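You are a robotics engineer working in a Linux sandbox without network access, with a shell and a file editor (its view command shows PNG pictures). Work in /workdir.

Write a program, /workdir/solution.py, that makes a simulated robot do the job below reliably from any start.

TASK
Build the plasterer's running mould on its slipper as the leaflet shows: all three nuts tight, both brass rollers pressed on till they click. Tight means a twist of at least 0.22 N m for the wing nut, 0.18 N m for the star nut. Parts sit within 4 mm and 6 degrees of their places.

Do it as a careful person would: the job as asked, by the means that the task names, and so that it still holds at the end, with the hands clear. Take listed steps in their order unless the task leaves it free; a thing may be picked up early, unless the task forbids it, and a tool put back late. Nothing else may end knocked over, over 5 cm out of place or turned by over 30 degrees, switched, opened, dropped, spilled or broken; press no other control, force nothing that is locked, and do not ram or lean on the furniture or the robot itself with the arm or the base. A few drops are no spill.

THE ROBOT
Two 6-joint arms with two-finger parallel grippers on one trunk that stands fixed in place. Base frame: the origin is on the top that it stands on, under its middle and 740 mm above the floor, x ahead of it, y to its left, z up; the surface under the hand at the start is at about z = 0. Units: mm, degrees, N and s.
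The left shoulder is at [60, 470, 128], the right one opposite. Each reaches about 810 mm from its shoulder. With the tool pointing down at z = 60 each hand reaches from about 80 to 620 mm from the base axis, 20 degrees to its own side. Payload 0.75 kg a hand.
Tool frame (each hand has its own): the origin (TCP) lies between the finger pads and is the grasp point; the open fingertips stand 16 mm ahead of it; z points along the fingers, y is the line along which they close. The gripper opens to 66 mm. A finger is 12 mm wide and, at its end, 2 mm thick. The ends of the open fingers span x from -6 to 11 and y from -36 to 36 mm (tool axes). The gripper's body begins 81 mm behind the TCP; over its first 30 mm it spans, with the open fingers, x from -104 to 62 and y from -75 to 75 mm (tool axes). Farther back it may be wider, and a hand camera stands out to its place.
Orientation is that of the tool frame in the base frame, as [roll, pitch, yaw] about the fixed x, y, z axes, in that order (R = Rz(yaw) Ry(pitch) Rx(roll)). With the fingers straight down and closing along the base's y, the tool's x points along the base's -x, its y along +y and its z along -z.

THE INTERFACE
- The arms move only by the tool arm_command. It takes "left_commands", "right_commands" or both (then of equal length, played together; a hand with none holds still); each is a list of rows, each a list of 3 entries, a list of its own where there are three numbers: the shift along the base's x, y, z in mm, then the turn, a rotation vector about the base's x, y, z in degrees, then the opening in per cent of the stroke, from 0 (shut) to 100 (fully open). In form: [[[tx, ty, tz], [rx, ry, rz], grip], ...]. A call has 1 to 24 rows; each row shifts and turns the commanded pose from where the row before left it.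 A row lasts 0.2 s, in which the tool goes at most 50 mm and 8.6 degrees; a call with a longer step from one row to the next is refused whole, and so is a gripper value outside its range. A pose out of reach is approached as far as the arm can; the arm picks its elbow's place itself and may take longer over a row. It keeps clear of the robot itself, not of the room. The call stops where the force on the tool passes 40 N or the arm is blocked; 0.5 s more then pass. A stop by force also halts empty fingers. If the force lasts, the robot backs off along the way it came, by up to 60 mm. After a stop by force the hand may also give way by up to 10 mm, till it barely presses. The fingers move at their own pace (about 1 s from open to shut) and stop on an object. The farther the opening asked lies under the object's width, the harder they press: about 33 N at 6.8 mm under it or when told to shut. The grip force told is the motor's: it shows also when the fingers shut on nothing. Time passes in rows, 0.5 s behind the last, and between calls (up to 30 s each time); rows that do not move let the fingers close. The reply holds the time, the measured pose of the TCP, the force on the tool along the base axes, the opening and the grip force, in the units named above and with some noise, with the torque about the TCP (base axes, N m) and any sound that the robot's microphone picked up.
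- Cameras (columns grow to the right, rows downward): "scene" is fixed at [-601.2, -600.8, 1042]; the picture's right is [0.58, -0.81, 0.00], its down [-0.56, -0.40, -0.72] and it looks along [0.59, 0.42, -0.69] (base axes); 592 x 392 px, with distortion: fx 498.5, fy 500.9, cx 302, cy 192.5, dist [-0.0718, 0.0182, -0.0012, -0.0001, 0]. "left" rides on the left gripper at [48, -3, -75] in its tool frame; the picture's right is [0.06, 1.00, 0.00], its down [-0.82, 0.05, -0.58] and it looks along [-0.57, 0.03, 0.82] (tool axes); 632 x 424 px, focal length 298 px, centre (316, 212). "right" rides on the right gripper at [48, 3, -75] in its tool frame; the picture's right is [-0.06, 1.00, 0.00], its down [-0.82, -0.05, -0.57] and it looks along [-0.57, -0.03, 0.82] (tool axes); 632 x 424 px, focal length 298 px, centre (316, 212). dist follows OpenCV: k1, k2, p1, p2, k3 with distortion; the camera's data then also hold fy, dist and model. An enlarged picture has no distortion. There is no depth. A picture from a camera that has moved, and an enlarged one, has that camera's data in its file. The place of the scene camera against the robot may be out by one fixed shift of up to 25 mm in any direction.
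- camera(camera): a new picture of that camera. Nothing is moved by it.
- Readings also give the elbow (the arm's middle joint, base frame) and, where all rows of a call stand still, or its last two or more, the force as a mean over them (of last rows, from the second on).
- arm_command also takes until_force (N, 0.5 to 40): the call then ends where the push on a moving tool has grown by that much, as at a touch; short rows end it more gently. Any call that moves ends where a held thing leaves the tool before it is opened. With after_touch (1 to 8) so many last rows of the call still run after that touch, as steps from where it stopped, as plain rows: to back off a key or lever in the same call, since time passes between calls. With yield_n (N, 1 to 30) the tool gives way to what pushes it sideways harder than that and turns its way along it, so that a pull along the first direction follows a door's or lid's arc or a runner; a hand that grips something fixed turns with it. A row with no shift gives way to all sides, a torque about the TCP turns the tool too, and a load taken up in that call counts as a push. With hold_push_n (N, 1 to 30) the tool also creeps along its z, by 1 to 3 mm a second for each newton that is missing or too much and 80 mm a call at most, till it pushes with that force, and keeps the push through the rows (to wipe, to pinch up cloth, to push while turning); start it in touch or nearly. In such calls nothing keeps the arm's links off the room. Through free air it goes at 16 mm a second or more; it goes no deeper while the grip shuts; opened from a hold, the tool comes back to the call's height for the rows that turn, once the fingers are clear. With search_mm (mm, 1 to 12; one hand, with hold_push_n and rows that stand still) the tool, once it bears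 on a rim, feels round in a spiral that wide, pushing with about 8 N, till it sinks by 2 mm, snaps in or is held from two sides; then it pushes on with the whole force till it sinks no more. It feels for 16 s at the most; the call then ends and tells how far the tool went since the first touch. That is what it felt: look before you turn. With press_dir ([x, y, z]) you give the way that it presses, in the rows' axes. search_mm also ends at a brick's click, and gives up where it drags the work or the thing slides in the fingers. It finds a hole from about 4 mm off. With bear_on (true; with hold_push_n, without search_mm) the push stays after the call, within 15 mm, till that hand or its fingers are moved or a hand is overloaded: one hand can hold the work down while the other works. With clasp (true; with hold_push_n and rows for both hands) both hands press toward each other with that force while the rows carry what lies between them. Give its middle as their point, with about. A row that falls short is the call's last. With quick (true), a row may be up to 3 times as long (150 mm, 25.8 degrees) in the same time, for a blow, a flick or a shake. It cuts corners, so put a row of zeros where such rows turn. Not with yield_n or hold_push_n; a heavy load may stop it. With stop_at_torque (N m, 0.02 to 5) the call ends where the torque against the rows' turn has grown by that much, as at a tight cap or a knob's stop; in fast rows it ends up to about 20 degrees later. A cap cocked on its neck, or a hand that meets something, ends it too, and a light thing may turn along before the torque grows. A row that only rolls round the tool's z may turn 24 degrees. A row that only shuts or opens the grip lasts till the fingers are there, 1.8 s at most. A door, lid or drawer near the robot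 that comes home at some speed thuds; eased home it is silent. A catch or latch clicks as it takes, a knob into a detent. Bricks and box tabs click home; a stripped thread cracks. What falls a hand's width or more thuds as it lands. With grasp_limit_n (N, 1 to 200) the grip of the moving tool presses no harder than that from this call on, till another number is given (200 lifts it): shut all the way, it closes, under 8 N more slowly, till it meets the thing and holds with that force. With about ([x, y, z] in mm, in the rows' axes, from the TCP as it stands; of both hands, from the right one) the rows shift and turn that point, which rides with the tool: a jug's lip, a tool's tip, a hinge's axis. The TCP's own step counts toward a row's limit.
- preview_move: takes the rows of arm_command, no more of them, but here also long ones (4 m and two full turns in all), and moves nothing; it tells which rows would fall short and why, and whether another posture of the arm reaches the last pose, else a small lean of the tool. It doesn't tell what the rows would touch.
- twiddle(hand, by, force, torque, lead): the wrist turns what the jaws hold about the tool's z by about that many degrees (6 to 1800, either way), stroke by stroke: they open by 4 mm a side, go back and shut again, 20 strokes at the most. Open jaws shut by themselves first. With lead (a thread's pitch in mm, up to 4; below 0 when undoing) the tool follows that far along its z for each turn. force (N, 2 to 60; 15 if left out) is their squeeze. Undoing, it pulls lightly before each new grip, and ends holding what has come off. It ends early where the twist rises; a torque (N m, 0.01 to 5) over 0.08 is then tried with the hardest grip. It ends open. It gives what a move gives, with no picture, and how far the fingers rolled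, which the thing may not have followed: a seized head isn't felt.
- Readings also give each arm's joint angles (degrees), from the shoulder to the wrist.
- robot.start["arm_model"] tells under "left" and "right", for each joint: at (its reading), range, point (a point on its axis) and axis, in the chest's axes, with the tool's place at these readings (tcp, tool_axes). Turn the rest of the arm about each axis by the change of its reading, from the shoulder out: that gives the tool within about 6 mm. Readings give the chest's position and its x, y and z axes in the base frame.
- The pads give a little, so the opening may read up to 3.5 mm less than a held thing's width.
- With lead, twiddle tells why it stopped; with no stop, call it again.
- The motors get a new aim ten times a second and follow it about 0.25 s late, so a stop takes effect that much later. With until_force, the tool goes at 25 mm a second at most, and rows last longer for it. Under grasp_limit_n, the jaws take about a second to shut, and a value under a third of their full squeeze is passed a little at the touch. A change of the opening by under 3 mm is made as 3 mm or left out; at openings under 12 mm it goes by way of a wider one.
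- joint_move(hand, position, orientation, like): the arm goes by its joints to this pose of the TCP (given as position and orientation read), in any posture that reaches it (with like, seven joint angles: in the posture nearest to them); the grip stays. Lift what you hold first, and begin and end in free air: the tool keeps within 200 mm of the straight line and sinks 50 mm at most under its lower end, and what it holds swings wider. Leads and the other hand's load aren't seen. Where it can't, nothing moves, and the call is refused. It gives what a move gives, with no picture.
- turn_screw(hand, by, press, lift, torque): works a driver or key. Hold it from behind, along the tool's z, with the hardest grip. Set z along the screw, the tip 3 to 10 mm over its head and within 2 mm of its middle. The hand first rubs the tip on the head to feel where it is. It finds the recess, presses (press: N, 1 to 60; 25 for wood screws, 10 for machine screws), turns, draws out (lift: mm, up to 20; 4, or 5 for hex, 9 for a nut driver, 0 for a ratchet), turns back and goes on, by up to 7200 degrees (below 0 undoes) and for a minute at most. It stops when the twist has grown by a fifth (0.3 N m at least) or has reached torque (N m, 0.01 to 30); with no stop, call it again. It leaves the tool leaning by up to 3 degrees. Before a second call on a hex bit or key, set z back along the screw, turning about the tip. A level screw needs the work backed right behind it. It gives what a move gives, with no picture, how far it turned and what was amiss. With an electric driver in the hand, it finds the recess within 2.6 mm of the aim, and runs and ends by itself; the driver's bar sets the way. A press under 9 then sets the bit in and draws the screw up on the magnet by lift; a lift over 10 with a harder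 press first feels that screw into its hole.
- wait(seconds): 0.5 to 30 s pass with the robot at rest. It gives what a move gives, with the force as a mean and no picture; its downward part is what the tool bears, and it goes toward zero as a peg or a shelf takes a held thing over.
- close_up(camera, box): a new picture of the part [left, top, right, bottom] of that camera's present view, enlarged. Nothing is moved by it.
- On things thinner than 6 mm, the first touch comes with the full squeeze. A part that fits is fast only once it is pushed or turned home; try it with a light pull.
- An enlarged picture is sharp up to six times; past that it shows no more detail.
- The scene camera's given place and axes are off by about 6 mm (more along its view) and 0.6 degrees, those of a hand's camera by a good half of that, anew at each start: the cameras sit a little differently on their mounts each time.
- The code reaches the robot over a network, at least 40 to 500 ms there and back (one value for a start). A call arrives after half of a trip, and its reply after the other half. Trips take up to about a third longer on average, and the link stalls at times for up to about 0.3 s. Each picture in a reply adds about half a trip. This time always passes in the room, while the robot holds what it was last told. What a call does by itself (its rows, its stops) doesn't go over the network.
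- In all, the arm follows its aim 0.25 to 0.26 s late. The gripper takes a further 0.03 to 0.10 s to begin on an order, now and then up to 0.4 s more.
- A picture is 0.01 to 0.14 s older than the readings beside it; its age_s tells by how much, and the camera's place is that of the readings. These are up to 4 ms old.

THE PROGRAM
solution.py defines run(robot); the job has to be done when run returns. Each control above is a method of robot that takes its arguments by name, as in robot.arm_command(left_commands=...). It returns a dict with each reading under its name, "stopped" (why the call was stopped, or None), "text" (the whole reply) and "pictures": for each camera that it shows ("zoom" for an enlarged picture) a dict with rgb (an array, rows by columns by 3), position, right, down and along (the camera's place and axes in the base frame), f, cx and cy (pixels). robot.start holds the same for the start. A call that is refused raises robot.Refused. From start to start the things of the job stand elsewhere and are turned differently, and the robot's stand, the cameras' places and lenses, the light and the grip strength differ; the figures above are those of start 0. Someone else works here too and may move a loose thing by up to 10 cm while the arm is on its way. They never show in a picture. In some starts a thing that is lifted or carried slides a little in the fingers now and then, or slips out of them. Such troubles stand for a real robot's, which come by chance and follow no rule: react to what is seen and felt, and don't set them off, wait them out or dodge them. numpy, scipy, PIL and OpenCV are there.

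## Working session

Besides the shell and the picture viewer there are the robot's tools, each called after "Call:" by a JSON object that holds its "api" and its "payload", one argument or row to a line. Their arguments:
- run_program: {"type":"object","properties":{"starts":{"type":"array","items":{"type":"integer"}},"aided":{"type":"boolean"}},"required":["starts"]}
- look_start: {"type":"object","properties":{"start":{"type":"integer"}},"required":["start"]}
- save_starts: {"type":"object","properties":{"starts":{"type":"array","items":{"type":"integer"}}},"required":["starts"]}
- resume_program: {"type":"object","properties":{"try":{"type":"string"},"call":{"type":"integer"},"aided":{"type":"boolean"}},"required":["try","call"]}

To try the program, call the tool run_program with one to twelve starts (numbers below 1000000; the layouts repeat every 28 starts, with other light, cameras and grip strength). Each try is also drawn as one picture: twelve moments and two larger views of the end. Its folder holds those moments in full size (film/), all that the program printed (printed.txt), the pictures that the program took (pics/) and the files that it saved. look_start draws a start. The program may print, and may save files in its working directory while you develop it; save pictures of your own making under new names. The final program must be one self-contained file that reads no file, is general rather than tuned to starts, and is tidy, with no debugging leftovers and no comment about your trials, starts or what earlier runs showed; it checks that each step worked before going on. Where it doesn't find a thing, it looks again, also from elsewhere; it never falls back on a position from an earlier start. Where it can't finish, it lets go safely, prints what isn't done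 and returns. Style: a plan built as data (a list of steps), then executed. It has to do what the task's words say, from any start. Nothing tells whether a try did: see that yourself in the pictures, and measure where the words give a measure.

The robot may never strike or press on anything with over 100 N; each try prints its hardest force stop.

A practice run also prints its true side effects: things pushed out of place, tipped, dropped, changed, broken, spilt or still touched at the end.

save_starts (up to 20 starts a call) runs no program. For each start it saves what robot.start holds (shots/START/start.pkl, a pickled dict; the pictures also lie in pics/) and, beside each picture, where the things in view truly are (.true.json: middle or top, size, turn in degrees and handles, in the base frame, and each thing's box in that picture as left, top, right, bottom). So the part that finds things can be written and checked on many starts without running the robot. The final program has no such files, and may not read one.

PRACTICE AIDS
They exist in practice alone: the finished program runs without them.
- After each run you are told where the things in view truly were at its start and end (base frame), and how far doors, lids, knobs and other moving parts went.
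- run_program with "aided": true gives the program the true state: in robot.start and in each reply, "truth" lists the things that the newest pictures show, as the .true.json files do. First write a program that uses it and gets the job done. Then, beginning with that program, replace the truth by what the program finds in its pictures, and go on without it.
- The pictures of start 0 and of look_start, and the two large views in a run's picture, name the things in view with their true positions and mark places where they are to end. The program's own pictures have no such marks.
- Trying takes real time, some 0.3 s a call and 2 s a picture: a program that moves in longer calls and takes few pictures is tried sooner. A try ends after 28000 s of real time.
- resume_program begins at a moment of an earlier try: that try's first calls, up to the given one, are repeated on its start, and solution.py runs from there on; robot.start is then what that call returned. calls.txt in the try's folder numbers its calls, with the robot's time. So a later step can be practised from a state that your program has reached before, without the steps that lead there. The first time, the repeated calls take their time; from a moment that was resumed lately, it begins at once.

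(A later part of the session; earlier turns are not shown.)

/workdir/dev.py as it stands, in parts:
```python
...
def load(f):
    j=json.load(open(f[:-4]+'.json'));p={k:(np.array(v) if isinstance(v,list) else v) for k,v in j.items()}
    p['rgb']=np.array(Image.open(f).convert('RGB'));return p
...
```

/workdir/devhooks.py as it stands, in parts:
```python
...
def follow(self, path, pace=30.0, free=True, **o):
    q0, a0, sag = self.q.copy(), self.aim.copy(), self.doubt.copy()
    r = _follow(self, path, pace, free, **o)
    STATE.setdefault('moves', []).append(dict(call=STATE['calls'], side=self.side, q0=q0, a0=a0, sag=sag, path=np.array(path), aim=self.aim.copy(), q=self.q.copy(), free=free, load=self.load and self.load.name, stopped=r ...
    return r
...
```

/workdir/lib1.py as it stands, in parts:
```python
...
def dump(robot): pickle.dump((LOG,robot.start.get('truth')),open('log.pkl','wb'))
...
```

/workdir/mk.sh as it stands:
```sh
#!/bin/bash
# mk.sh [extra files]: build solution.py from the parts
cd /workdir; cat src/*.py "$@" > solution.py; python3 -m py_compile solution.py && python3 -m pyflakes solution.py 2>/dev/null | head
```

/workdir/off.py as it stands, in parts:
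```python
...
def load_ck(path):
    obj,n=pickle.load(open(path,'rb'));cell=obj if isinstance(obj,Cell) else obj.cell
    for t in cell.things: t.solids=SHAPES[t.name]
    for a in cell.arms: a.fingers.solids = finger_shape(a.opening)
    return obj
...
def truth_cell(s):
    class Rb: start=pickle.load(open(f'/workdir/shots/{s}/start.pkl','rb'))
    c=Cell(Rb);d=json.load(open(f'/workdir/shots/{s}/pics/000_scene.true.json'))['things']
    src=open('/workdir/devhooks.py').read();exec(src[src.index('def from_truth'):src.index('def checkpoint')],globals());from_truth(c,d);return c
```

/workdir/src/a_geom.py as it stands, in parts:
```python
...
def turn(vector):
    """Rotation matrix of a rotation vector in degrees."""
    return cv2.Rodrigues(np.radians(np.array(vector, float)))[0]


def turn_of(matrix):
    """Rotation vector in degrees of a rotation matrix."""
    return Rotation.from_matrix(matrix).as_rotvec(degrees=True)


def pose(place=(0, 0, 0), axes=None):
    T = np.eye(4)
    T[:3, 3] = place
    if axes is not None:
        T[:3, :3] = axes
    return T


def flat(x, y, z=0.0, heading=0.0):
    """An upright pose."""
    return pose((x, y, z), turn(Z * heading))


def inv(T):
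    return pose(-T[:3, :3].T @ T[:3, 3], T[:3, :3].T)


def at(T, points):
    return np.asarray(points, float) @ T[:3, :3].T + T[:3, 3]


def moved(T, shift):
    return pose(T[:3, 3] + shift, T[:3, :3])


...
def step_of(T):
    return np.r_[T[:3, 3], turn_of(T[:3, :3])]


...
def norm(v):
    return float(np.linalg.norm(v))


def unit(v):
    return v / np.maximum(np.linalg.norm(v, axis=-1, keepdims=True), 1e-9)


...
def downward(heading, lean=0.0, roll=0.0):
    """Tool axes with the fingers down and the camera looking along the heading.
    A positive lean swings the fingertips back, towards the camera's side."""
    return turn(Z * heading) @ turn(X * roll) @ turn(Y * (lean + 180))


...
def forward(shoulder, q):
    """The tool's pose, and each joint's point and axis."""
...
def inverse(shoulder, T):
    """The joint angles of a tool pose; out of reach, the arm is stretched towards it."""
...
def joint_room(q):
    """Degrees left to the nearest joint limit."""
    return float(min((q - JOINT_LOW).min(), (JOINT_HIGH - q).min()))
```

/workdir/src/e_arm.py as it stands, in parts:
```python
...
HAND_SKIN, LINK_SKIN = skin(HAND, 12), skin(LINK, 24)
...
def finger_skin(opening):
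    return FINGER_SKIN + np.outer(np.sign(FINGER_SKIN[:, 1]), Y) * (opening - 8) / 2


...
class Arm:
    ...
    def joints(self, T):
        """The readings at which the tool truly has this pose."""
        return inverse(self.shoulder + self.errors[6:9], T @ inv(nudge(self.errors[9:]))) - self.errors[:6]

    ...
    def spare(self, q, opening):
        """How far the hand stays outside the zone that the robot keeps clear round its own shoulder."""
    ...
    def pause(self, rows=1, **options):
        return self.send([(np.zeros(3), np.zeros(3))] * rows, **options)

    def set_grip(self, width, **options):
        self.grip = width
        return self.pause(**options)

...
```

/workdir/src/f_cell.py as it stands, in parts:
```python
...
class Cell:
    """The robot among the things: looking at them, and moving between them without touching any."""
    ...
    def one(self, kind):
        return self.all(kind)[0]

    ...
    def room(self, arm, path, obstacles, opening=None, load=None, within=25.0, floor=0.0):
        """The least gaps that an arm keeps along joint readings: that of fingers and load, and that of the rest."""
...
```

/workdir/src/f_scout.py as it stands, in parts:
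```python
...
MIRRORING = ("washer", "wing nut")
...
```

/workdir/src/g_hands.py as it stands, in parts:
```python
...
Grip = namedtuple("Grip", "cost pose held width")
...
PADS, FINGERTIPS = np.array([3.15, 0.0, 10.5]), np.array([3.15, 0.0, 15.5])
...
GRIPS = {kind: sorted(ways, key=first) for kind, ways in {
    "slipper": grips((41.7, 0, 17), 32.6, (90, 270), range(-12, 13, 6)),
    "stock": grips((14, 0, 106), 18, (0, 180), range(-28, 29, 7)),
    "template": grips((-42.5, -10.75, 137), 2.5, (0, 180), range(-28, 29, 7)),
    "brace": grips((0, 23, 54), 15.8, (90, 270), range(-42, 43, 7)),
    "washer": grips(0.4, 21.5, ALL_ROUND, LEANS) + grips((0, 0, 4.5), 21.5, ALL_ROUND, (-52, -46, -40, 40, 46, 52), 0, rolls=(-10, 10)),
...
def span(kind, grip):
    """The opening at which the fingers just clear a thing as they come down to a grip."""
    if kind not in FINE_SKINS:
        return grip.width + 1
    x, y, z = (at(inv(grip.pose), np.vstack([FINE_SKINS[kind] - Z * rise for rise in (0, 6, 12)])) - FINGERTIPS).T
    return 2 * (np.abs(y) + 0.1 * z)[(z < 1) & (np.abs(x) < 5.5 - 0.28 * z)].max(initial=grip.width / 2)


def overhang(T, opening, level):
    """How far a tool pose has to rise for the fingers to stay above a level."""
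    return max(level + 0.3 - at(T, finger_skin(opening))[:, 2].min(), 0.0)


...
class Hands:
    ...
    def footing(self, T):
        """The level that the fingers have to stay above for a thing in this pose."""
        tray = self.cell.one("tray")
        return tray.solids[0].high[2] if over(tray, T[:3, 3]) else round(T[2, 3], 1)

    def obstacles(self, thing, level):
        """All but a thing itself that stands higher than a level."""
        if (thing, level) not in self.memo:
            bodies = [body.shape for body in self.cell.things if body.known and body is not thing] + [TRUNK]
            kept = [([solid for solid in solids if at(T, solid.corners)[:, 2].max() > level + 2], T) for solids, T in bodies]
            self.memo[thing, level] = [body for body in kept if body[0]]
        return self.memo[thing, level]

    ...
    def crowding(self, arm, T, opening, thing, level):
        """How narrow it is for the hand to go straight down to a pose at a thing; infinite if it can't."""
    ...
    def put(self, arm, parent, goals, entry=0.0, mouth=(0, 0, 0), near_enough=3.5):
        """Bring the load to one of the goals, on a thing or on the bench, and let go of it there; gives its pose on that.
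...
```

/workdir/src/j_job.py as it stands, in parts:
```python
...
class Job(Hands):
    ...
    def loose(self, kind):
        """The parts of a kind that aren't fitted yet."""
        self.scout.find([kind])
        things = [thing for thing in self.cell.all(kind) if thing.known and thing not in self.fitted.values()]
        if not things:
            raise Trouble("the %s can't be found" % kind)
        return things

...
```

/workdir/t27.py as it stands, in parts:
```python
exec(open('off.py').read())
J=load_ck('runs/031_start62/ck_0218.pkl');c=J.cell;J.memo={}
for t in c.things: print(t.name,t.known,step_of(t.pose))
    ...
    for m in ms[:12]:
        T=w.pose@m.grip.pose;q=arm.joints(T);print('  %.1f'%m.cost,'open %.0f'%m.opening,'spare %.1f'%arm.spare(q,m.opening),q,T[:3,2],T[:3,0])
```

```bash
cd /workdir && cat > t28.py <<'E'
exec(open('off.py').read())
J=load_ck('runs/031_start57/ck_0890.pkl');c=J.cell;J.memo={}
for t in c.things: print(t.name,t.known,step_of(t.pose))
arm=c.left;w=J.loose('roller')[0]
print(arm.errors,c.right.errors)
rows=[]
for g in GRIPS['roller']:
    T=w.pose@g.pose;q=arm.joints(T);rows.append((joint_room(q),joint_room(arm.joints(moved(T,Z*30))),arm.spare(q,36),J.crowding(arm,T,span('roller',g)+4,w,0.) if joint_room(q)>0 else 99,q,T[:3,2]))
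rows.sort(key=lambda r:-min(r[0],r[1]))
for r in rows[:25]: print('%.1f %.1f %.0f %.1f'%r[:4],*r[4:])
E
python3 t28.py
```

```text
slipper True [196.21  -3.87   0.13  -0.05   0.    -6.14]
stock True [196.07  -3.84  22.69  -0.09   0.08  -6.16]
template True [196.3   -3.85  22.51   0.34   0.05  -6.06]
brace True [244.84  57.64  22.39  -0.06  -0.1  174.42]
brace True [230.59 -74.19  22.35   0.39  -0.18  -6.09]
washer True [ 226.52 -114.72   34.23   -0.02    0.06  143.86]
washer True [249.86  98.31  34.22  -0.08  -0.04 -46.16]
wing nut True [249.55  97.9   39.73  -0.12   0.17  31.6 ]
wing nut True [ 226.47 -114.15   40.86   -0.3    -0.02  -98.87]
star nut True [ 208.18   -4.89  147.64   -0.03    0.02 -147.96]
roller True [-39.78 195.96   0.     0.    -0.   145.14]
roller True [158.74 116.06  23.29  -0.1    0.07 133.81]
tray True [  35.7  -302.8    -0.18   -0.04   -0.03   -0.07]
socket True [212.01 193.03  22.     0.    -0.     0.08]
hanger True [170.98 313.42  14.01   0.     0.     0.09]
leaflet True [ 454.41 -155.34   -0.03    0.02   -0.05   12.39]
[ 0.99 -0.09 -0.21 -3.56  1.08 -3.04  0.23  1.49 -0.47  0.11 -0.01 -0.03 -0.09  0.12 -0.02] [-0.1  -0.    0.2   0.04  0.33 -1.41 -1.79 -1.99  0.44  0.08  0.01  0.05 -0.    0.01 -0.  ]
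3.6 3.6 50 inf [-72.79  14.38 147.59 -76.52  58.99 -32.37] [-0.81 -0.28 -0.52]
3.6 3.6 55 inf [-72.82  14.   148.57 -78.79  58.31  -3.39] [-0.8  -0.31 -0.52]
3.3 3.3 67 inf [-73.09  16.75 142.09 -68.04  62.33  -6.68] [-0.84 -0.16 -0.52]
3.2 3.2 65 inf [-73.25  17.15 141.09 -66.12  63.14 -35.45] [-0.84 -0.14 -0.52]
2.9 2.9 54 inf [-73.48  13.4  147.2  -76.38  59.31 146.03] [-0.81 -0.28 -0.52]
2.7 2.7 58 inf [-73.74  13.11 146.87 -74.62  57.43 -13.58] [-0.79 -0.26 -0.55]
2.6 2.6 43 inf [-73.81  11.83 153.92 -89.28  55.65 -28.2 ] [-0.75 -0.42 -0.52]
2.5 2.5 62 inf [-73.91  14.88 142.95 -67.92  60.18 -29.97] [-0.82 -0.17 -0.55]
2.5 2.5 48 inf [-73.92  12.   149.29 -78.81  55.95 -26.99] [-0.78 -0.31 -0.55]
2.5 2.5 67 inf [-73.92  16.28 140.79 -66.19  63.61 143.23] [-0.84 -0.14 -0.52]
2.3 2.3 60 inf [-74.1   13.72 144.93 -70.96  58.08 -22.33] [-0.8  -0.22 -0.56]
2.3 2.3 43 inf [-74.11  11.51 154.85 -92.    55.16   1.  ] [-0.73 -0.44 -0.52]
2.2 2.2 74 inf [-74.21  16.03 140.49 -64.51  61.85 -16.16] [-0.83 -0.12 -0.55]
2.0 2.0 80 inf [-74.4   19.64 135.55 -59.14  66.91  -8.9 ] [-0.85 -0.02 -0.52]
1.9 1.9 47 inf [-74.47  10.69 153.44 -88.86  55.7  149.88] [-0.75 -0.42 -0.52]
1.9 1.9 59 inf [-74.52  11.92 146.88 -74.5   57.69 164.95] [-0.79 -0.26 -0.55]
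1.8 1.8 46 inf [-74.59  10.88 151.16 -82.59  53.99 -19.08] [-0.75 -0.35 -0.56]
1.8 1.8 64 inf [-74.63  13.93 142.73 -67.92  60.58 148.65] [-0.82 -0.17 -0.55]
1.7 1.7 51 inf [-74.68  10.94 148.96 -78.6   56.18 151.32] [-0.78 -0.31 -0.55]
1.7 1.7 44 inf [-74.68  10.34 153.08 -87.02  53.62  -9.9 ] [-0.74 -0.4  -0.55]
1.7 1.7 82 inf [-74.69  20.05 134.56 -57.48  67.8  -37.47] [-0.86  0.01 -0.52]
1.5 1.5 78 inf [-74.85  16.68 138.58 -61.43  62.69 -24.5 ] [-0.83 -0.07 -0.56]
1.5 1.5 61 inf [-74.86  12.65 144.82 -70.89  58.42 156.23] [-0.8  -0.22 -0.56]
1.5 1.5 74 inf [-74.89  14.93 140.61 -64.52  62.25 162.66] [-0.83 -0.12 -0.55]
1.4 1.4 80 inf [-75.    17.86 136.55 -58.93  64.87 -31.89] [-0.84 -0.03 -0.55]
```

```bash
cd /workdir && cat > t29.py <<'E'
exec(open('off.py').read())
from scipy.optimize import differential_evolution
def study(ck,kind,side,hs,maxroll,width):
    J=load_ck(ck);c=J.cell;J.memo={};arm=getattr(c,side);w=J.loose(kind)[0];level=J.footing(w.pose);obs=J.obstacles(w,level)
    def parts(p):
        hd,lean,roll,h,px,pz=p;axes=downward(hd,lean)@turn(X*roll);T=pose(at(w.pose,Z*h)-axes@np.array([px,0,pz]),axes)
        op=span(kind,Grip(0,inv(w.pose)@T,None,width))+4;q=arm.joints(T)
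        jr=min(joint_room(q),joint_room(arm.joints(moved(T,Z*30))))
        f,r=c.room(arm,[q],obs,op,within=16,floor=-16) if jr>-5 else (0,0)
        return np.array([jr*3,arm.spare(q,op)-4,(at(T,finger_skin(op))[:,2].min()-level)*4+4,at(T,HAND_SKIN)[:,2].min()-level-4,f*3,r]),T,q,op
    for mr in maxroll:
        r=differential_evolution(lambda p:-parts(p)[0].min(),[(0,360),(-80,80),(-mr,mr),hs,(0,6.3),(8,13.5)],maxiter=45,popsize=12,seed=1,polish=False)
        m,T,q,op=parts(r.x);print(mr,r.x,m,q,T[:3,2],'open %.0f'%op,flush=True)
if sys.argv[1]=='w': study('runs/031_start62/ck_0218.pkl','washer','right',(2,3),(.1,10,20,30),21.5)
else: study('runs/031_start57/ck_0890.pkl','roller','left',(6,14),(.1,10,22,35),24)
E
(python3 t29.py w > o1.txt & python3 t29.py r > o2.txt; wait; cat o1.txt o2.txt); python3 - <<'E'
import json
for s in range(14):
    d={}
    for k in ('scene','left','right'):
        for t in json.load(open(f'/workdir/shots/{s}/pics/000_{k}.true.json'))['things']: d[t['name'],tuple(t['centre'])]=t
    print(s,' '.join('%s(%d,%d%s)'%(n[:2] if 'roller' not in n else 'R',c[0],c[1],',%d'%c[2] if 'washer' in n else '') for (n,c) in sorted(d) if any(x in n for x in('washer','roller','star','wing'))))
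E
```

```text
0.1 [44.38 43.79  0.04  2.98  0.   13.5 ] [ 2.03  2.02 45.02 21.81  2.07 15.02] [ 75.72   3.17 143.57  21.16  74.82  14.28] [-0.49 -0.48 -0.72] open 27
10 [216.07 -50.33  -8.44   2.5    5.59  13.35] [ 3.2   3.17 35.17 12.74  6.61  3.29] [  75.33    8.39  140.95   21.45   79.86 -161.83] [-0.53 -0.57 -0.63] open 27
20 [198.17 -45.21 -19.69   2.21   6.01  13.44] [ 3.78  3.36 26.68 16.19 17.53  5.31] [  75.14    6.05  142.3    22.13   78.06 -148.85] [-0.53 -0.53 -0.66] open 28
30 [187.32 -45.   -29.47   2.12   6.29  13.42] [ 4.48  4.48 19.73 10.66 17.6   4.76] [  74.91    9.34  140.62   22.26   80.25 -142.58] [-0.55 -0.57 -0.62] open 29
0.1 [196.75 -56.65   0.03  13.95   6.25  13.48] [ 6.19 54.43 49.04  6.25 48.   16.  ] [-74.34  10.91 145.77 -71.7   58.8  155.38] [-0.8  -0.24 -0.55] open 28
10 [196.38 -56.58   0.17  13.97   6.05  13.5 ] [ 6.17 55.21 48.39  6.2  48.   16.  ] [-74.34  11.06 145.44 -71.11  58.99 155.13] [-0.8  -0.23 -0.55] open 28
22 [194.81 -56.65   0.05  13.95   6.2   13.46] [ 6.12 57.54 48.78  6.18 48.   16.  ] [-74.36  11.55 144.54 -69.72  59.72 154.96] [-0.81 -0.21 -0.55] open 28
35 [198.84 -56.56   0.39  13.91   6.    13.48] [ 6.11 51.89 47.82  6.08 48.   16.  ] [-74.36  10.38 146.8  -73.39  57.96 155.5 ] [-0.79 -0.26 -0.55] open 28
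0 R(32,148) R(69,199) st(31,327) th(12,-340,21) th(15,-275,16) wi(68,-249) wi(77,-338)
1 R(-36,197) R(43,166) st(67,316) th(12,-260,21) th(32,-313,11) wi(63,-256) wi(80,-323)
2 R(-2,285) R(136,157) st(-5,228) th(16,-320,11) th(23,-282,11) wi(67,-329) wi(81,-267)
3 R(120,224) R(173,240) st(37,264) th(26,-300,11) th(28,-340,16) wi(65,-340) wi(68,-263)
4 R(53,220) R(115,202) st(167,393) th(27,-341,16) th(27,-289,11) wi(70,-267) wi(83,-328)
5 R(99,267) R(101,123) st(12,298) th(12,-260,21) th(15,-323,16) wi(61,-337) wi(80,-251)
6 R(22,157) R(76,143) st(68,345) th(12,-340,21) th(12,-260,21) wi(58,-325) wi(82,-248)
7 R(-13,189) R(121,198) st(41,281) th(12,-340,21) th(12,-279,11) wi(59,-261) wi(72,-341)
8 R(-18,130) R(142,264) st(-37,208) th(29,-323,11) wi(59,-254) wi(75,-326)
9 R(31,179) R(127,255) st(5,329) th(12,-340,21) th(47,-266,11) wi(65,-330) wi(82,-261)
10 R(113,199) R(155,153) st(113,250) th(12,-318,11) th(12,-260,21) wi(53,-270) wi(76,-333)
11 R(75,92) R(87,237) st(27,252) th(12,-275,16) th(27,-326,11) wi(64,-331) wi(77,-247)
12 R(12,208) R(115,124) st(51,312) th(12,-340,21) th(29,-281,11) wi(62,-334) wi(75,-263)
13 R(-14,219) R(7,129) st(76,209) th(8,-305,11) th(12,-260,21) wi(51,-260) wi(66,-346)
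```

```bash
cd /workdir; grep -rh "would meet" runs/0[0-2]*/printed.txt runs/0[0-2]*/log.txt 2>/dev/null | head -3 | cut -c1-600; ls
```

```text
right hand would fall short: row 1 (row 1: the arm would meet the robot's body; short by 128.0 mm and 0.0 degrees; no clear posture reaches the last pose from here; it does with the tool turned by [0.0, 15.0, 0.0] degrees about the base axes)
80 230 150 right hand would fall short: row 1 (row 1: the arm would meet the robot's body; short by 15.0 mm and 4.0 degrees; no clear posture reaches the last pose from here; it does with the tool turned by [-9.0, 12.0, 0.0] degrees about the base axes)
80 230 30 right hand would fall short: row 1 (row 1: the arm would meet the robot's body; short by 19.0 mm and 4.0 degrees; no clear posture reaches the last pose from here; it does with the tool turned by [-9.0, 12.0, 0.0] degrees about the base axes)
__pycache__
an1.py
an2.pkl
an2.py
an3.pkl
an3.py
an4.py
batch.py
col0.pkl
col1.pkl
d1.txt
d2.txt
dev.py
dev2.py
devhooks.py
dry.py
em.pkl
em0.py
em1.py
ev.sh
exp1.py
exp2.py
exp3.py
exp4.py
exp5.py
exp6.py
fit.pkl
fr.py
held.py
ins.py
lay.py
lg.sh
lib0.py
lib1.py
m.png
m1.png
m2.png
m3.png
mk.sh
mont.py
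o0.txt
o1.txt
o2.txt
off.py
old
ov.py
p1.txt
p2.txt
p4.txt
p9.txt
par.pkl
pics
plot.py
prep.py
probe1.py
reg.py
runs
self.pkl
sf.py
sf2.py
shapefit.py
shots
solution.py
src
start0
sv.py
t1.py
t10.py
t11.py
t12.py
t13.py
t14.py
t15.py
t16.py
t17.py
t18.py
t19.py
t2.py
t20.py
t21.py
t22.py
t23.py
t24.py
t25.py
t26.py
t27.py
t28.py
t29.py
t3.py
t4.py
t5.py
t6.py
t7.py
t8.py
t9.py
v
wide.py
```

```bash
cd /workdir && grep -l "self.pkl" *.py; cat exp4.py | head -60; python3 - <<'E'
import pickle
d=pickle.load(open('/workdir/self.pkl','rb'));print(type(d),len(d));print(d[0] if isinstance(d,list) else [type(x) for x in d])
E
```

```text
t2.py
t8.py
VIEWS=[(260,280,310,180,-5),(270,200,310,-110,0),(250,300,310,-35,-10),(180,250,300,-150,-5)]
def run(robot):
    robot=Counted(robot);c=Cell(robot);out=[]
    for A in c.arms:
        A.line(moved(A.pose,Z*60),25)
        for k,(x,y,z,h,l) in enumerate(VIEWS):
            A.follow([A.joints(pose((x,y*A.sign,z),downward(h*A.sign,l)))]);A.pause(2)
            p=A.snap();out.append(dict(side=A.side,k=k,pic=p,read=A.read,other=c.other(A).read,mount=A.camera.local))
            if k in(0,3):
                p=A.snap(c.frame(A,np.array([[-30,-210,0],[110,-390,0],[-30,-390,0],[110,-210,0]] if A.sign<0 else [[-40,100,0],[160,100,0],[-40,340,0],[160,340,0]])))
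                out.append(dict(side=A.side,k=k+10,pic=p,read=A.read,other=c.other(A).read,mount=A.camera.local))
        A.follow([A.joints(moved(c.home(A),Z*50))])
    for o in out: o['pic'].smooth=None
    pickle.dump((out,{k:v for k,v in robot.start.items()}),open('survey.pkl','wb'))
<class 'tuple'> 3
[<class 'numpy.ndarray'>, <class 'numpy.ndarray'>, <class 'numpy.ndarray'>]
```

```bash
cd /workdir && cat > exp7.py <<'E'
def run(robot):
    c=Cell(robot);A=c.right;rng=np.random.default_rng(1);out=[];t0=time.time()
    A.follow([A.joints(pose((150,-300,200),downward(200,-30)))])
    def ask(T,grip=100.):
        q=A.joints(T);poses=[forward(A.shoulder,a)[0] for a in np.linspace(A.aim,q,5)]
        rows=[[[float(v) for v in B[:3,3]-P[:3,3]],[float(v) for v in turn_of(B[:3,:3]@P[:3,:3].T)],grip] for P,B in zip(poses,poses[1:])]
        return robot.preview_move(right_commands=rows)['text']
    W=np.array([12,-340,20.5]);out_dir=unit((W-A.shoulder)*(1,1,0))
    for opening,n in ((27,260),(0,70),(45,70)):
        A.set_grip(opening);A.pause(3);k=0
        while k<n and time.time()-t0<2400:
            axes=downward(rng.uniform(0,360),rng.uniform(-65,65))@turn(X*rng.uniform(-45,45))
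            T=pose(W+Z*rng.uniform(-2,6)-axes@PADS,axes);q=A.joints(T)
            if min(joint_room(A.joints(moved(T,out_dir*s))) for s in (-12,0,16))<.5 or not -14<A.spare(q,opening)<22 or at(T,HAND_SKIN)[:,2].min()<10: continue
            k+=1;mid=5-A.spare(q,opening);lo,hi=mid-12,mid+12;texts=[]
            for _ in range(5):
                s=(lo+hi)/2;t=ask(moved(T,out_dir*s));texts.append((s,t[:200]))
                if "4" in t.split("(")[0]: lo=s
                else: hi=s
            out.append(dict(T=T,opening=A.opening,lo=lo,hi=hi,texts=texts,dir=out_dir))
    pickle.dump(out,open('probe.pkl','wb'));print(len(out),time.time()-t0);print(out[0]['texts'])
E
./mk.sh devhooks.py exp7.py
```

```text
(no output)
```

Call:
{"api": "run_program", "payload": {
  "starts": [0]
}}

```text
start 0: the program ran to its end; ended at 127 s after 2008 calls; force stops 0; side effects: none; picture: runs/032_start0/film.png
truly, at the start (base frame, mm): mould slipper middle [146.0, 2.0, 27.0], turned -84.0 degrees; mould stock middle [215.0, 195.0, 83.0], turned -90.0 degrees; zinc template middle [161.0, 314.0, 89.0], turned -90.0 degrees; mould brace middle [152.0, -267.0, 48.0], turned -66.0 degrees; thick washer middle [15.0, -275.0, 16.0], turned -93.0 degrees; mould brace middle [380.0, -300.0, 48.0], turned -133.0 degrees; thick washer middle [12.0, -340.0, 21.0], turned -90.0 degrees; wing nut middle [68.0, -249.0, 20.0], turned -59.0 degrees; guide roller middle [69.0, 199.0, 9.0], turned -110.0 degrees; wing nut middle [77.0, -338.0, 20.0], turned -109.0 degrees; guide roller middle [32.0, 148.0, 9.0], turned -111.0 degrees; star nut middle [31.0, 327.0, 15.0], turned -90.0 degrees; masking tape roll middle [510.0, 450.0, 18.0], turned -90.0 degrees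; leaflet middle [418.0, 27.0, 133.0], turned -98.0 degrees
truly, at the end (base frame, mm): mould slipper middle [146.0, 2.0, 27.0], turned -84.0 degrees; mould stock middle [215.0, 195.0, 83.0], turned -90.0 degrees; zinc template middle [161.0, 314.0, 89.0], turned -90.0 degrees; mould brace middle [152.0, -267.0, 48.0], turned -66.0 degrees; thick washer middle [15.0, -275.0, 16.0], turned -93.0 degrees; mould brace middle [380.0, -300.0, 48.0], turned -133.0 degrees; thick washer middle [12.0, -340.0, 21.0], turned -90.0 degrees; wing nut middle [68.0, -249.0, 20.0], turned -59.0 degrees; guide roller middle [69.0, 199.0, 9.0], turned -110.0 degrees; wing nut middle [77.0, -338.0, 20.0], turned -109.0 degrees; guide roller middle [32.0, 148.0, 9.0], turned -111.0 degrees; star nut middle [31.0, 327.0, 15.0], turned -90.0 degrees; masking tape roll middle [510.0, 450.0, 18.0], turned -90.0 degrees; leaflet middle [418.0, 27.0, 133.0], turned -98.0 degrees
400 624.7957503795624
[(5.151943356024134, 'every row is in reach'), (-0.8480566439758661, 'every row is in reach'), (-3.848056643975866, 'every row is in reach'), (-5.348056643975866, "right hand would fall short: row 4 (row 4: the arm would meet the robot's body; short by 3.0 mm and 2.0 degrees; no clear posture reaches the last pose from here; it does with the tool turned by [-11."), (-4.598056643975866, 'every row is in reach')]
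```

```bash
cd /workdir && cat > t30.py <<'E'
exec(open('off.py').read())
D=pickle.load(open('runs/032_start0/probe.pkl','rb'));c=truth_cell(0);A=c.right;A.errors[:]=0
R=[]
for d in D:
    s=(d['lo']+d['hi'])/2;T=moved(d['T'],d['dir']*s);q=A.joints(T)
    R.append([d['opening'],s,A.spare(q,d['opening']),*q,*T[:3,2],*T[:3,1],T[2,3]])
R=np.array(R)
for o in (0,27,45):
    r=R[np.abs(R[:,0]-o)<5];print(o,len(r),'spare at the bound',np.percentile(r[:,2],[0,10,50,90,100]),'shift',np.percentile(r[:,1],[0,10,50,90,100]))
r=R[np.abs(R[:,0]-27)<5]
for x in r[np.argsort(r[:,1]+0.0)][:25]: print(x[1:])
# fit spheres on the tool against a shape round the shoulder
from scipy.optimize import least_squares
Ts=np.array([moved(d['T'],d['dir']*(d['lo']+d['hi'])/2) for d in D]);op=R[:,0];pickle.dump((Ts,op),open('bound.pkl','wb'))
E
python3 t30.py
```

```text
0 70 spare at the bound [-8.45 -6.55  0.09  5.79 13.3 ] shift [-21.72 -16.92  -1.43  12.4   27.79]
27 260 spare at the bound [-8.22 -5.09  1.76  6.86 15.79] shift [-16.93  -8.51   1.81  15.87  29.61]
45 70 spare at the bound [-8.23 -5.52  3.53 11.95 16.5 ] shift [-21.83  -7.26   8.69  19.97  30.45]
[-16.93  -1.76  69.65  -3.32 149.86  23.98  70.74 -38.25  -0.55  -0.37  -0.75  -0.82   0.08   0.56  30.75]
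[-15.78  -1.35  69.33  -0.49 148.44  23.06  73.81 144.81  -0.56  -0.43  -0.71   0.81  -0.15  -0.56  33.39]
[-15.66  -3.39  65.08   3.83 148.49  25.1   73.95 140.85  -0.64  -0.41  -0.65   0.76  -0.21  -0.62  28.03]
[-15.48   1.5   70.72  -3.86 149.34  22.5   72.67 139.98  -0.53  -0.41  -0.75   0.82  -0.02  -0.57  35.37]
[-14.69  -0.41  71.83  12.46 141.28  21.45  82.1  159.64  -0.58  -0.61  -0.53   0.81  -0.39  -0.44  32.87]
[-14.09  -1.4   68.41   2.64 147.16  23.72  75.43 148.36  -0.6   -0.45  -0.66   0.8   -0.25  -0.55  33.2 ]
[-13.38  -4.05  64.23   7.37 146.76  26.65  75.03 -27.28  -0.68  -0.41  -0.61  -0.73   0.43   0.53  26.24]
[-13.3   -0.35  68.5    7.48 145.04  24.37  75.93 -20.11  -0.62  -0.48  -0.62  -0.78   0.44   0.44  26.99]
[-13.19  -2.93  66.44  -0.96 149.7   26.28  71.28 -36.22  -0.61  -0.35  -0.72  -0.79   0.2    0.58  29.72]
[-13.01  -2.04  69.28   4.08 146.89  24.41  72.73 -19.27  -0.59  -0.44  -0.68  -0.8    0.42   0.42  24.55]
[-12.17  -4.37  66.88   4.03 147.8   25.94  72.16 -22.14  -0.62  -0.4   -0.67  -0.77   0.44   0.46  23.94]
[-11.32  -3.32  69.06  -7.19 151.42  25.74  68.83 -36.66  -0.55  -0.29  -0.78  -0.83   0.1    0.54  33.16]
[-11.19  -2.93  69.07  -4.53 151.23  24.95  69.09 148.9   -0.55  -0.34  -0.76   0.83  -0.21  -0.51  28.64]
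[-11.16  -3.76  67.4    1.15 148.97  26.51  70.84 -52.82  -0.61  -0.36  -0.71  -0.74  -0.06   0.67  25.7 ]
[-10.77  -2.86  64.61   0.04 149.83  26.66  72.8  144.1   -0.64  -0.35  -0.68   0.77  -0.25  -0.59  31.84]
[-10.58   0.48  68.46  12.54 142.31  24.05  81.06 162.01  -0.65  -0.55  -0.52   0.76  -0.5   -0.42  31.61]
[-10.45  -4.36  61.91   0.5  151.09  28.23  71.48 138.55  -0.67  -0.3   -0.68   0.74  -0.23  -0.63  28.41]
[-10.01   0.54  70.17   8.79 143.75  23.59  78.1  164.82  -0.61  -0.53  -0.6    0.79  -0.48  -0.38  30.  ]
[ -9.78  -0.75  66.62   7.12 145.5   25.38  77.52 154.92  -0.66  -0.46  -0.6    0.76  -0.41  -0.51  32.52]
[ -9.44   2.61  71.04   5.35 144.55  23.69  75.91 -10.79  -0.58  -0.48  -0.66  -0.8    0.5    0.33  30.54]
[ -9.41  -1.44  65.26   7.76 145.95  26.17  76.97 152.95  -0.68  -0.44  -0.59   0.74  -0.42  -0.53  30.48]
[ -9.36   3.28  66.96  -4.54 151.46  26.19  69.66 135.18  -0.58  -0.31  -0.75   0.8   -0.03  -0.6   30.55]
[ -9.21  -0.74  68.89   4.42 146.56  24.74  74.56 158.88  -0.61  -0.45  -0.66   0.79  -0.41  -0.45  28.85]
[ -9.11  -5.09  61.06   5.   148.98  29.54  73.13 -34.26  -0.71  -0.31  -0.63  -0.7    0.39   0.6   27.01]
[ -9.06  -0.03  71.3   -0.05 147.52  23.66  73.26 159.85  -0.55  -0.43  -0.71   0.83  -0.35  -0.43  32.42]
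```

```bash
cd /workdir && cat t8.py | head -40; cat > t31.py <<'E'
exec(open('off.py').read())
from scipy.optimize import least_squares
Ts,op=pickle.load(open('bound.pkl','rb'));S=np.array([60,-470,0.])
loc=np.array([inv(T) for T in Ts])
def model(p,K):
    z0,z1=p[:2];res=[]
    for x,y,g,z,r in p[2:].reshape(K,5):
        for s in (1,-1):
            P=np.einsum('nij,nj->ni',Ts[:,:3,:3],np.c_[x+0*op,s*(y+g*op/2),z+0*op])+Ts[:,:3,3]-S
            res.append(np.hypot(np.linalg.norm(P[:,:2],axis=1),P[:,2]-np.clip(P[:,2],z0,z1))-r)
    return np.array(res)
best=None
for K in (1,2,3):
  best=None
  for seed in range(12):
    r=np.random.default_rng(seed)
    p=np.r_[r.uniform(0,40),r.uniform(40,130),np.c_[r.normal(size=K)*8,r.uniform(0,30,K),r.uniform(0,1,K),np.sort(r.uniform(-100,10,K)),r.uniform(100,130,K)].ravel()]
    f=least_squares(lambda p:model(p,K).min(0),p,loss='soft_l1',max_nfev=150)
    if best is None or f.cost<best.cost: best=f
  print(K,best.cost,best.fun.std(),np.percentile(best.fun,[0,5,50,95,100]),best.x[:2]);print(best.x[2:].reshape(K,5),np.bincount(model(best.x,K).argmin(0)//2))
E
python3 t31.py
```

```text
exec(open('off.py').read())
from scipy.optimize import least_squares
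D=pickle.load(open('runs/028_start9/prev.pkl','rb'));sh=np.array([60,-470,128.])
S=pickle.load(open('self.pkl','rb'));print(type(S),len(S),S[0] if isinstance(S,list) else None)
B=[(moved(T,u*m),m) for T,u,m,sp in D if abs(m)<15]
def model(p,T,op=28):
    R,z0,z1=p[:3]
    def caps(a,b,r):
        P=at(T,np.linspace(a,b,12));return (np.hypot(np.linalg.norm(P[:,:2]-sh[:2],axis=1),P[:,2]-np.clip(P[:,2],0,z1))-r).min()
    d=[]
    for s in(1,-1):
        d.append(caps((p[3],s*(op/2+p[4]),p[5]),(p[6],s*(op/2+p[7]),p[8]),p[9]))
    d.append(caps((p[10],p[11],p[12]),(p[10],-p[11],p[12]),p[13]))
    d.append(caps((p[14],0,p[15]),(p[14],0,p[15]),p[16]))
    return min(d)-R,int(np.argmin(d))
p0=np.array([85,0,47, 3,0,10,3,8,-40,30, 0,60,-92,40,-85,-112,40.])
best=None
for k in range(8):
    r=least_squares(lambda p:np.r_[[model(p,T)[0] for T,m in B],(p-p0)*.02],p0+rng.normal(size=17)*6*(k>0),loss='soft_l1')
    if best is None or r.cost<best.cost: best=r
print(best.x.round(1));res=np.array([model(best.x,T) for T,m in B]);print(np.sort(res[:,0]).round(1),np.bincount(res[:,1].astype(int)))
1 1026.4207132087504 4.2184380540975726 [-11.07  -7.04   0.1    7.04  18.2 ] [13.08 98.68]
[[  0.64   6.43   0.75 -63.33 145.55]] [400]
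2 900.0731408350885 3.882466860783408 [-11.32  -5.47  -0.1    7.06  20.41] [ 34.69 105.91]
[[-22.04  28.95   0.67 -79.21 122.86]
 [  2.8    6.96   0.74 -53.53 140.96]] [ 95 305]
3 754.7011883592311 3.586912847914202 [-12.38  -5.06  -0.03   7.13  19.47] [ 76.55 138.99]
[[-22.25  31.41   0.65 -83.67 122.27]
 [  5.38   8.06   0.77 -59.07 140.4 ]
 [-16.04  17.68   1.01 -23.35 114.68]] [ 98 231  71]
```

```bash
cd /workdir && cat > t32.py <<'E'
exec(open('off.py').read())
from scipy.optimize import least_squares
Ts,op=pickle.load(open('bound.pkl','rb'));S=np.array([60,-470,0.]);sh=np.array([60,-470,128.])
Q=np.array([inverse(sh,T) for T in Ts])
# generic smoothness test
F=np.c_[Ts[:,:3,2],np.abs(Ts[:,2,1]),Ts[:,2,3]/40,op/60,np.sign(Ts[:,2,0])*.3]
u=unit((np.array([12,-340,0])-S))
side=np.sign(Ts[:,:3,1]@u);F=np.c_[Ts[:,:3,2]*2,Ts[:,:3,1]*side[:,None],Ts[:,2,3]/60,op/80,side*.2]
y=(at(np.eye(4),Ts[:,:3,3])-S)@u
for l in (.3,.6,1,2):
    K=np.exp(-((F[:,None]-F)**2).sum(-1)/2/l**2)*400+np.eye(len(F))*.3;Ki=np.linalg.inv(K);loo=(Ki@(y-y.mean()))/np.diag(Ki);print(l,loo.std(),np.percentile(np.abs(loo),[50,90]))
for name,pts in (('fingers',lambda o:finger_skin(o)),('all',lambda o:np.vstack([finger_skin(o),HAND_SKIN]))):
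    P=np.array([at(T,pts(o)) for T,o in zip(Ts,op)])-S;r=np.linalg.norm(P[...,:2],axis=-1);z=P[...,2]
    for K in (1,2):
        def model(p): return np.max([r*np.cos(a)+z*np.sin(a)-c for a,c in p.reshape(-1,2)],0).min(1)
        f=min((least_squares(model,np.array(p0[:2*K],float),loss='soft_l1') for p0 in ([.3,120,0,110],[.7,120,0,100],[0,110,.8,130])),key=lambda f:f.cost)
        print(name,K,f.x,f.fun.std(),np.percentile(f.fun,[0,5,50,95,100]))
E
python3 t32.py
```

```text
0.3 2.7314061420243068 [1.03 4.4 ]
0.6 2.022710741503794 [0.92 3.26]
1 2.1100473907627575 [1.14 3.28]
2 2.8029877119042346 [1.6  4.41]
fingers 1 [ -0.12 100.29] 4.620875464391964 [-6.73 -4.53 -0.11 10.43 20.74]
fingers 2 [  1.97  11.01  -1.18 -10.96] 0.034982628086650036 [-0.04 -0.03 -0.01  0.07  0.2 ]
all 1 [ 1.54 15.35] 4.207867909399354 [-12.45  -6.76   0.09   6.55   9.52]
all 2 [  -2.09 -116.08    1.05  116.14] 0.01845083909595923 [-0.02 -0.02 -0.    0.03  0.12]
```

```bash
cd /workdir && cat > t33.py <<'E'
exec(open('off.py').read())
from scipy.optimize import differential_evolution
Ts,op=pickle.load(open('bound.pkl','rb'));S=np.array([60,-470,0.]);sh=np.array([60,-470,128.])
def feat(T,o):
    # in the frame that turns with the place of the tool
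    u=unit((T[:3,3]-S)*(1,1,0));B=np.c_[u,np.cross(Z,u),Z].T;y=B@T[:3,1];side=np.sign(y[0]+.3*y[1]);z=B@T[:3,2]
    return np.r_[z*2,y*side,T[2,3]/60,o/80,side*.2],norm((T[:3,3]-S)[:2])
F,y=map(np.array,zip(*[feat(T,o) for T,o in zip(Ts,op)]));l=.7
Ki=np.linalg.inv(np.exp(-((F[:,None]-F)**2).sum(-1)/2/l**2)*400+np.eye(len(F))*.5);al=Ki@(y-y.mean());print((al/np.diag(Ki)).std())
def margin(T,o):
    f,r=feat(T,o);k=np.exp(-((F-f)**2).sum(-1)/2/l**2)*400
    return r-(k@al+y.mean())-max(np.sqrt(max(400-k@Ki@k,0))-2,0)
if __name__=='__main__':
  for run in sorted(glob.glob('runs/031*')):
    cks=sorted(glob.glob(run+'/ck*'));J=load_ck(cks[5]);c=J.cell;arm=c.right;W=at(c.one('tray').pose,(-28,-40,20.5));out=[]
    def parts(p):
        hd,lean,roll,px,pz=p;axes=downward(hd,lean)@turn(X*roll);T=pose(W-axes@np.array([px,0,pz]),axes);q=arm.joints(T)
        return margin(forward(sh,q)[0],27+abs(roll)/15),joint_room(q),at(T,HAND_SKIN)[:,2].min(),q
    def cost(p):
        m,j,h,q=parts(p);return -m+5*max(1-j,0)+max(17-h,0)
    for mr in (.1,10,20,30):
        r=differential_evolution(cost,[(0,360),(-70,70),(-mr,mr),(1,5.3),(9,13)],maxiter=25,popsize=10,seed=1,polish=False);out.append('%5.1f(%3d %3d %3d)'%(-r.fun,*r.x[:3]))
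    print(run[-2:],*out,arm.errors[:6].round(1),flush=True)
E
python3 t33.py
```

```text
1.9081797545455776
56  15.8( 49  48   0)  16.4( 59  46  -8)  14.4( 22  45  19)  21.4( 83  41 -25) [ 1.   0.3 -0.  -4.4 -0.6  4.5]
57  11.2(226 -53   0)  10.7(227 -53   1)  10.3(210 -51 -11)  19.6( 85  36 -29) [-0.   0.   0.1  0.   0.4 -1.3]
58   8.5(228 -53   0)   8.0(230 -53   2)   8.1(229 -53   1)  18.4( 89  28 -29) [ 0.3  0.2  0.3  0.4 -1.   0.1]
59   5.4(225 -53   0)   5.5(229 -52   3)   5.1(227 -53   2)  17.0( 85  32 -29) [-0.4 -0.3 -0.   3.1  0.3  1. ]
60  10.3(223 -53   0)   9.9(227 -52   3)  10.1(223 -53   0)  19.6( 83  30 -29) [-0.8 -0.1  0.3  3.5  0.9  1.5]
61   5.1(228 -53   0)   5.0(230 -53   1)   5.1(237 -52   6)   4.8(230 -53   1) [ 0.3  0.2  0.1  0.4 -1.6 -4.6]
62   6.1(227 -52   0)   6.2(226 -53  -1)   6.1(226 -53  -1)  18.6( 90  27 -29) [ 0.3 -0.2 -0.   0.8 -0.9  3.5]
63  22.0( 46  48   0)  22.0( 57  46  -8)  23.3( 70  43 -19)  28.0( 87  37 -29) [ 1.3  0.2  0.2 -4.5  1.3 -0.6]
```

```bash
cd /workdir && cat > t34.py <<'E'
src=open('t33.py').read();exec(src[:src.index("if __name__")])
WN=[((77,-338),-109),((58,-325),-28-90),((72,-341),None),((65,-330),None),((62,-334),None)]
r=np.random.default_rng(0)
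runs=sorted(glob.glob('runs/031*'))[int(sys.argv[1])::2]
for run in runs:
    cks=sorted(glob.glob(run+'/ck*'));J=load_ck(cks[5]);c=J.cell;arm=c.right;tray=c.one('tray').pose
    for t in c.things:
        if t.name in MIRRORING: t.placed=False
    w=c.one('washer');w.put(None,tray@flat(-28,-40,18),np.zeros(6));n=c.one('wing nut');n.put(None,tray@flat(20,-28,8,-25),np.zeros(6))
    S_=[]
    for k in range(30000):
        hd,lean,roll=r.uniform((0,-66,-32),(360,66,32));px,pz=r.uniform((1,9),(5.3,13));axes=downward(hd,lean)@turn(X*roll)
        if axes[0,2]>-.3: continue
        T=pose(at(w.pose,Z*2.5)-axes@np.array([px,0,pz]),axes);q=arm.joints(T)
        if joint_room(q)>.7 and at(T,HAND_SKIN)[:,2].min()>14:
            o=span('washer',Grip(0,inv(w.pose)@T,None,21.5))+4;m=margin(forward(sh,q)[0],o)
            if m>-2: S_.append((m,roll,T,o,q,lean,hd,arm.spare(q,o)))
    S_.sort(key=lambda s:-s[0]);line=run[-2:]+' n=%d'%len(S_)
    for present in (True,False):
        n.placed=present;J.memo={};obs=J.obstacles(w,8.);line+=' |'
        for mr in (3,10,20,32):
            ok=[]
            for s in S_:
                if abs(s[1])<mr and len(ok)<1:
                    f,re=c.room(arm,[arm.joints(moved(s[2],Z*z)) for z in (0,6,15)],obs,s[3],within=16,floor=-16)
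                    if f>.7 and re>4 and overhang(s[2],s[3],8)<.6: ok.append(s)
            line+=' %4.1f(%d,%d,%d s%d)'%(ok[0][0],ok[0][6],ok[0][5],ok[0][1],ok[0][7]) if ok else '  ---'
    print(line,flush=True)
E
(python3 t34.py 0 > o1.txt & python3 t34.py 1 > o2.txt; wait; cat o1.txt o2.txt)
```

```text
1.9081797545455776
56 n=459 |  9.4(225,-46,0 s14) 15.9(219,-55,-7 s18) 15.9(219,-55,-7 s18) 16.8(269,-26,27 s11) | 13.6(46,47,-1 s14) 15.9(219,-55,-7 s18) 16.3(74,43,-19 s15) 20.8(88,34,-28 s17)
58 n=280 |  3.9(224,-44,0 s8)  5.5(208,-54,-6 s8) 10.4(69,43,-16 s11) 12.9(267,-27,28 s9) |  7.0(40,45,2 s10)  7.0(40,45,2 s10) 10.4(69,43,-16 s11) 16.0(84,35,-28 s12)
60 n=228 |  8.6(218,-51,-2 s10)  8.6(218,-51,-2 s10)  8.6(218,-51,-2 s10)  8.6(218,-51,-2 s10) |  9.0(41,48,0 s10)  9.7(51,45,-8 s8) 10.0(64,44,-19 s8) 18.0(264,-45,31 s13)
62 n=211 | -1.5(210,-51,-2 s1)  2.4(209,-50,-9 s6)  3.1(210,-52,-12 s8)  9.9(74,29,-22 s3) |  4.6(222,-54,-2 s8)  4.6(222,-54,-2 s8)  9.4(69,35,-18 s5) 14.9(85,32,-28 s9)
1.9081797545455776
57 n=243 |  0.9(215,-40,-1 s5)  7.1(214,-48,-5 s10)  7.7(207,-50,-10 s11)  7.9(12,43,22 s12) | 10.0(46,47,-1 s12) 10.0(46,47,-1 s12) 11.5(61,44,-14 s11) 15.8(81,39,-28 s13)
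59 n=154 |  0.3(222,-45,1 s2)  2.8(210,-50,-9 s5)  2.8(210,-50,-9 s5)  2.9(194,-49,-23 s7) |  4.2(224,-51,0 s6)  4.9(52,43,-7 s5)  6.0(60,42,-13 s4) 11.7(76,29,-24 s4)
61 n=227 |  3.0(227,-51,0 s8)  3.0(227,-51,0 s8)  5.0(61,46,-11 s9)  6.8(84,17,-26 s0) |  3.9(45,45,0 s7)  3.9(215,-54,-4 s8)  5.0(61,46,-11 s9) 15.6(94,21,-29 s10)
63 n=422 |  9.3(214,-42,-2 s15) 17.1(209,-50,-9 s21) 20.5(210,-52,-12 s23) 20.5(210,-52,-12 s23) | 22.0(229,-56,2 s22) 22.0(229,-56,2 s22) 22.0(229,-56,2 s22) 23.2(79,40,-25 s17)
```

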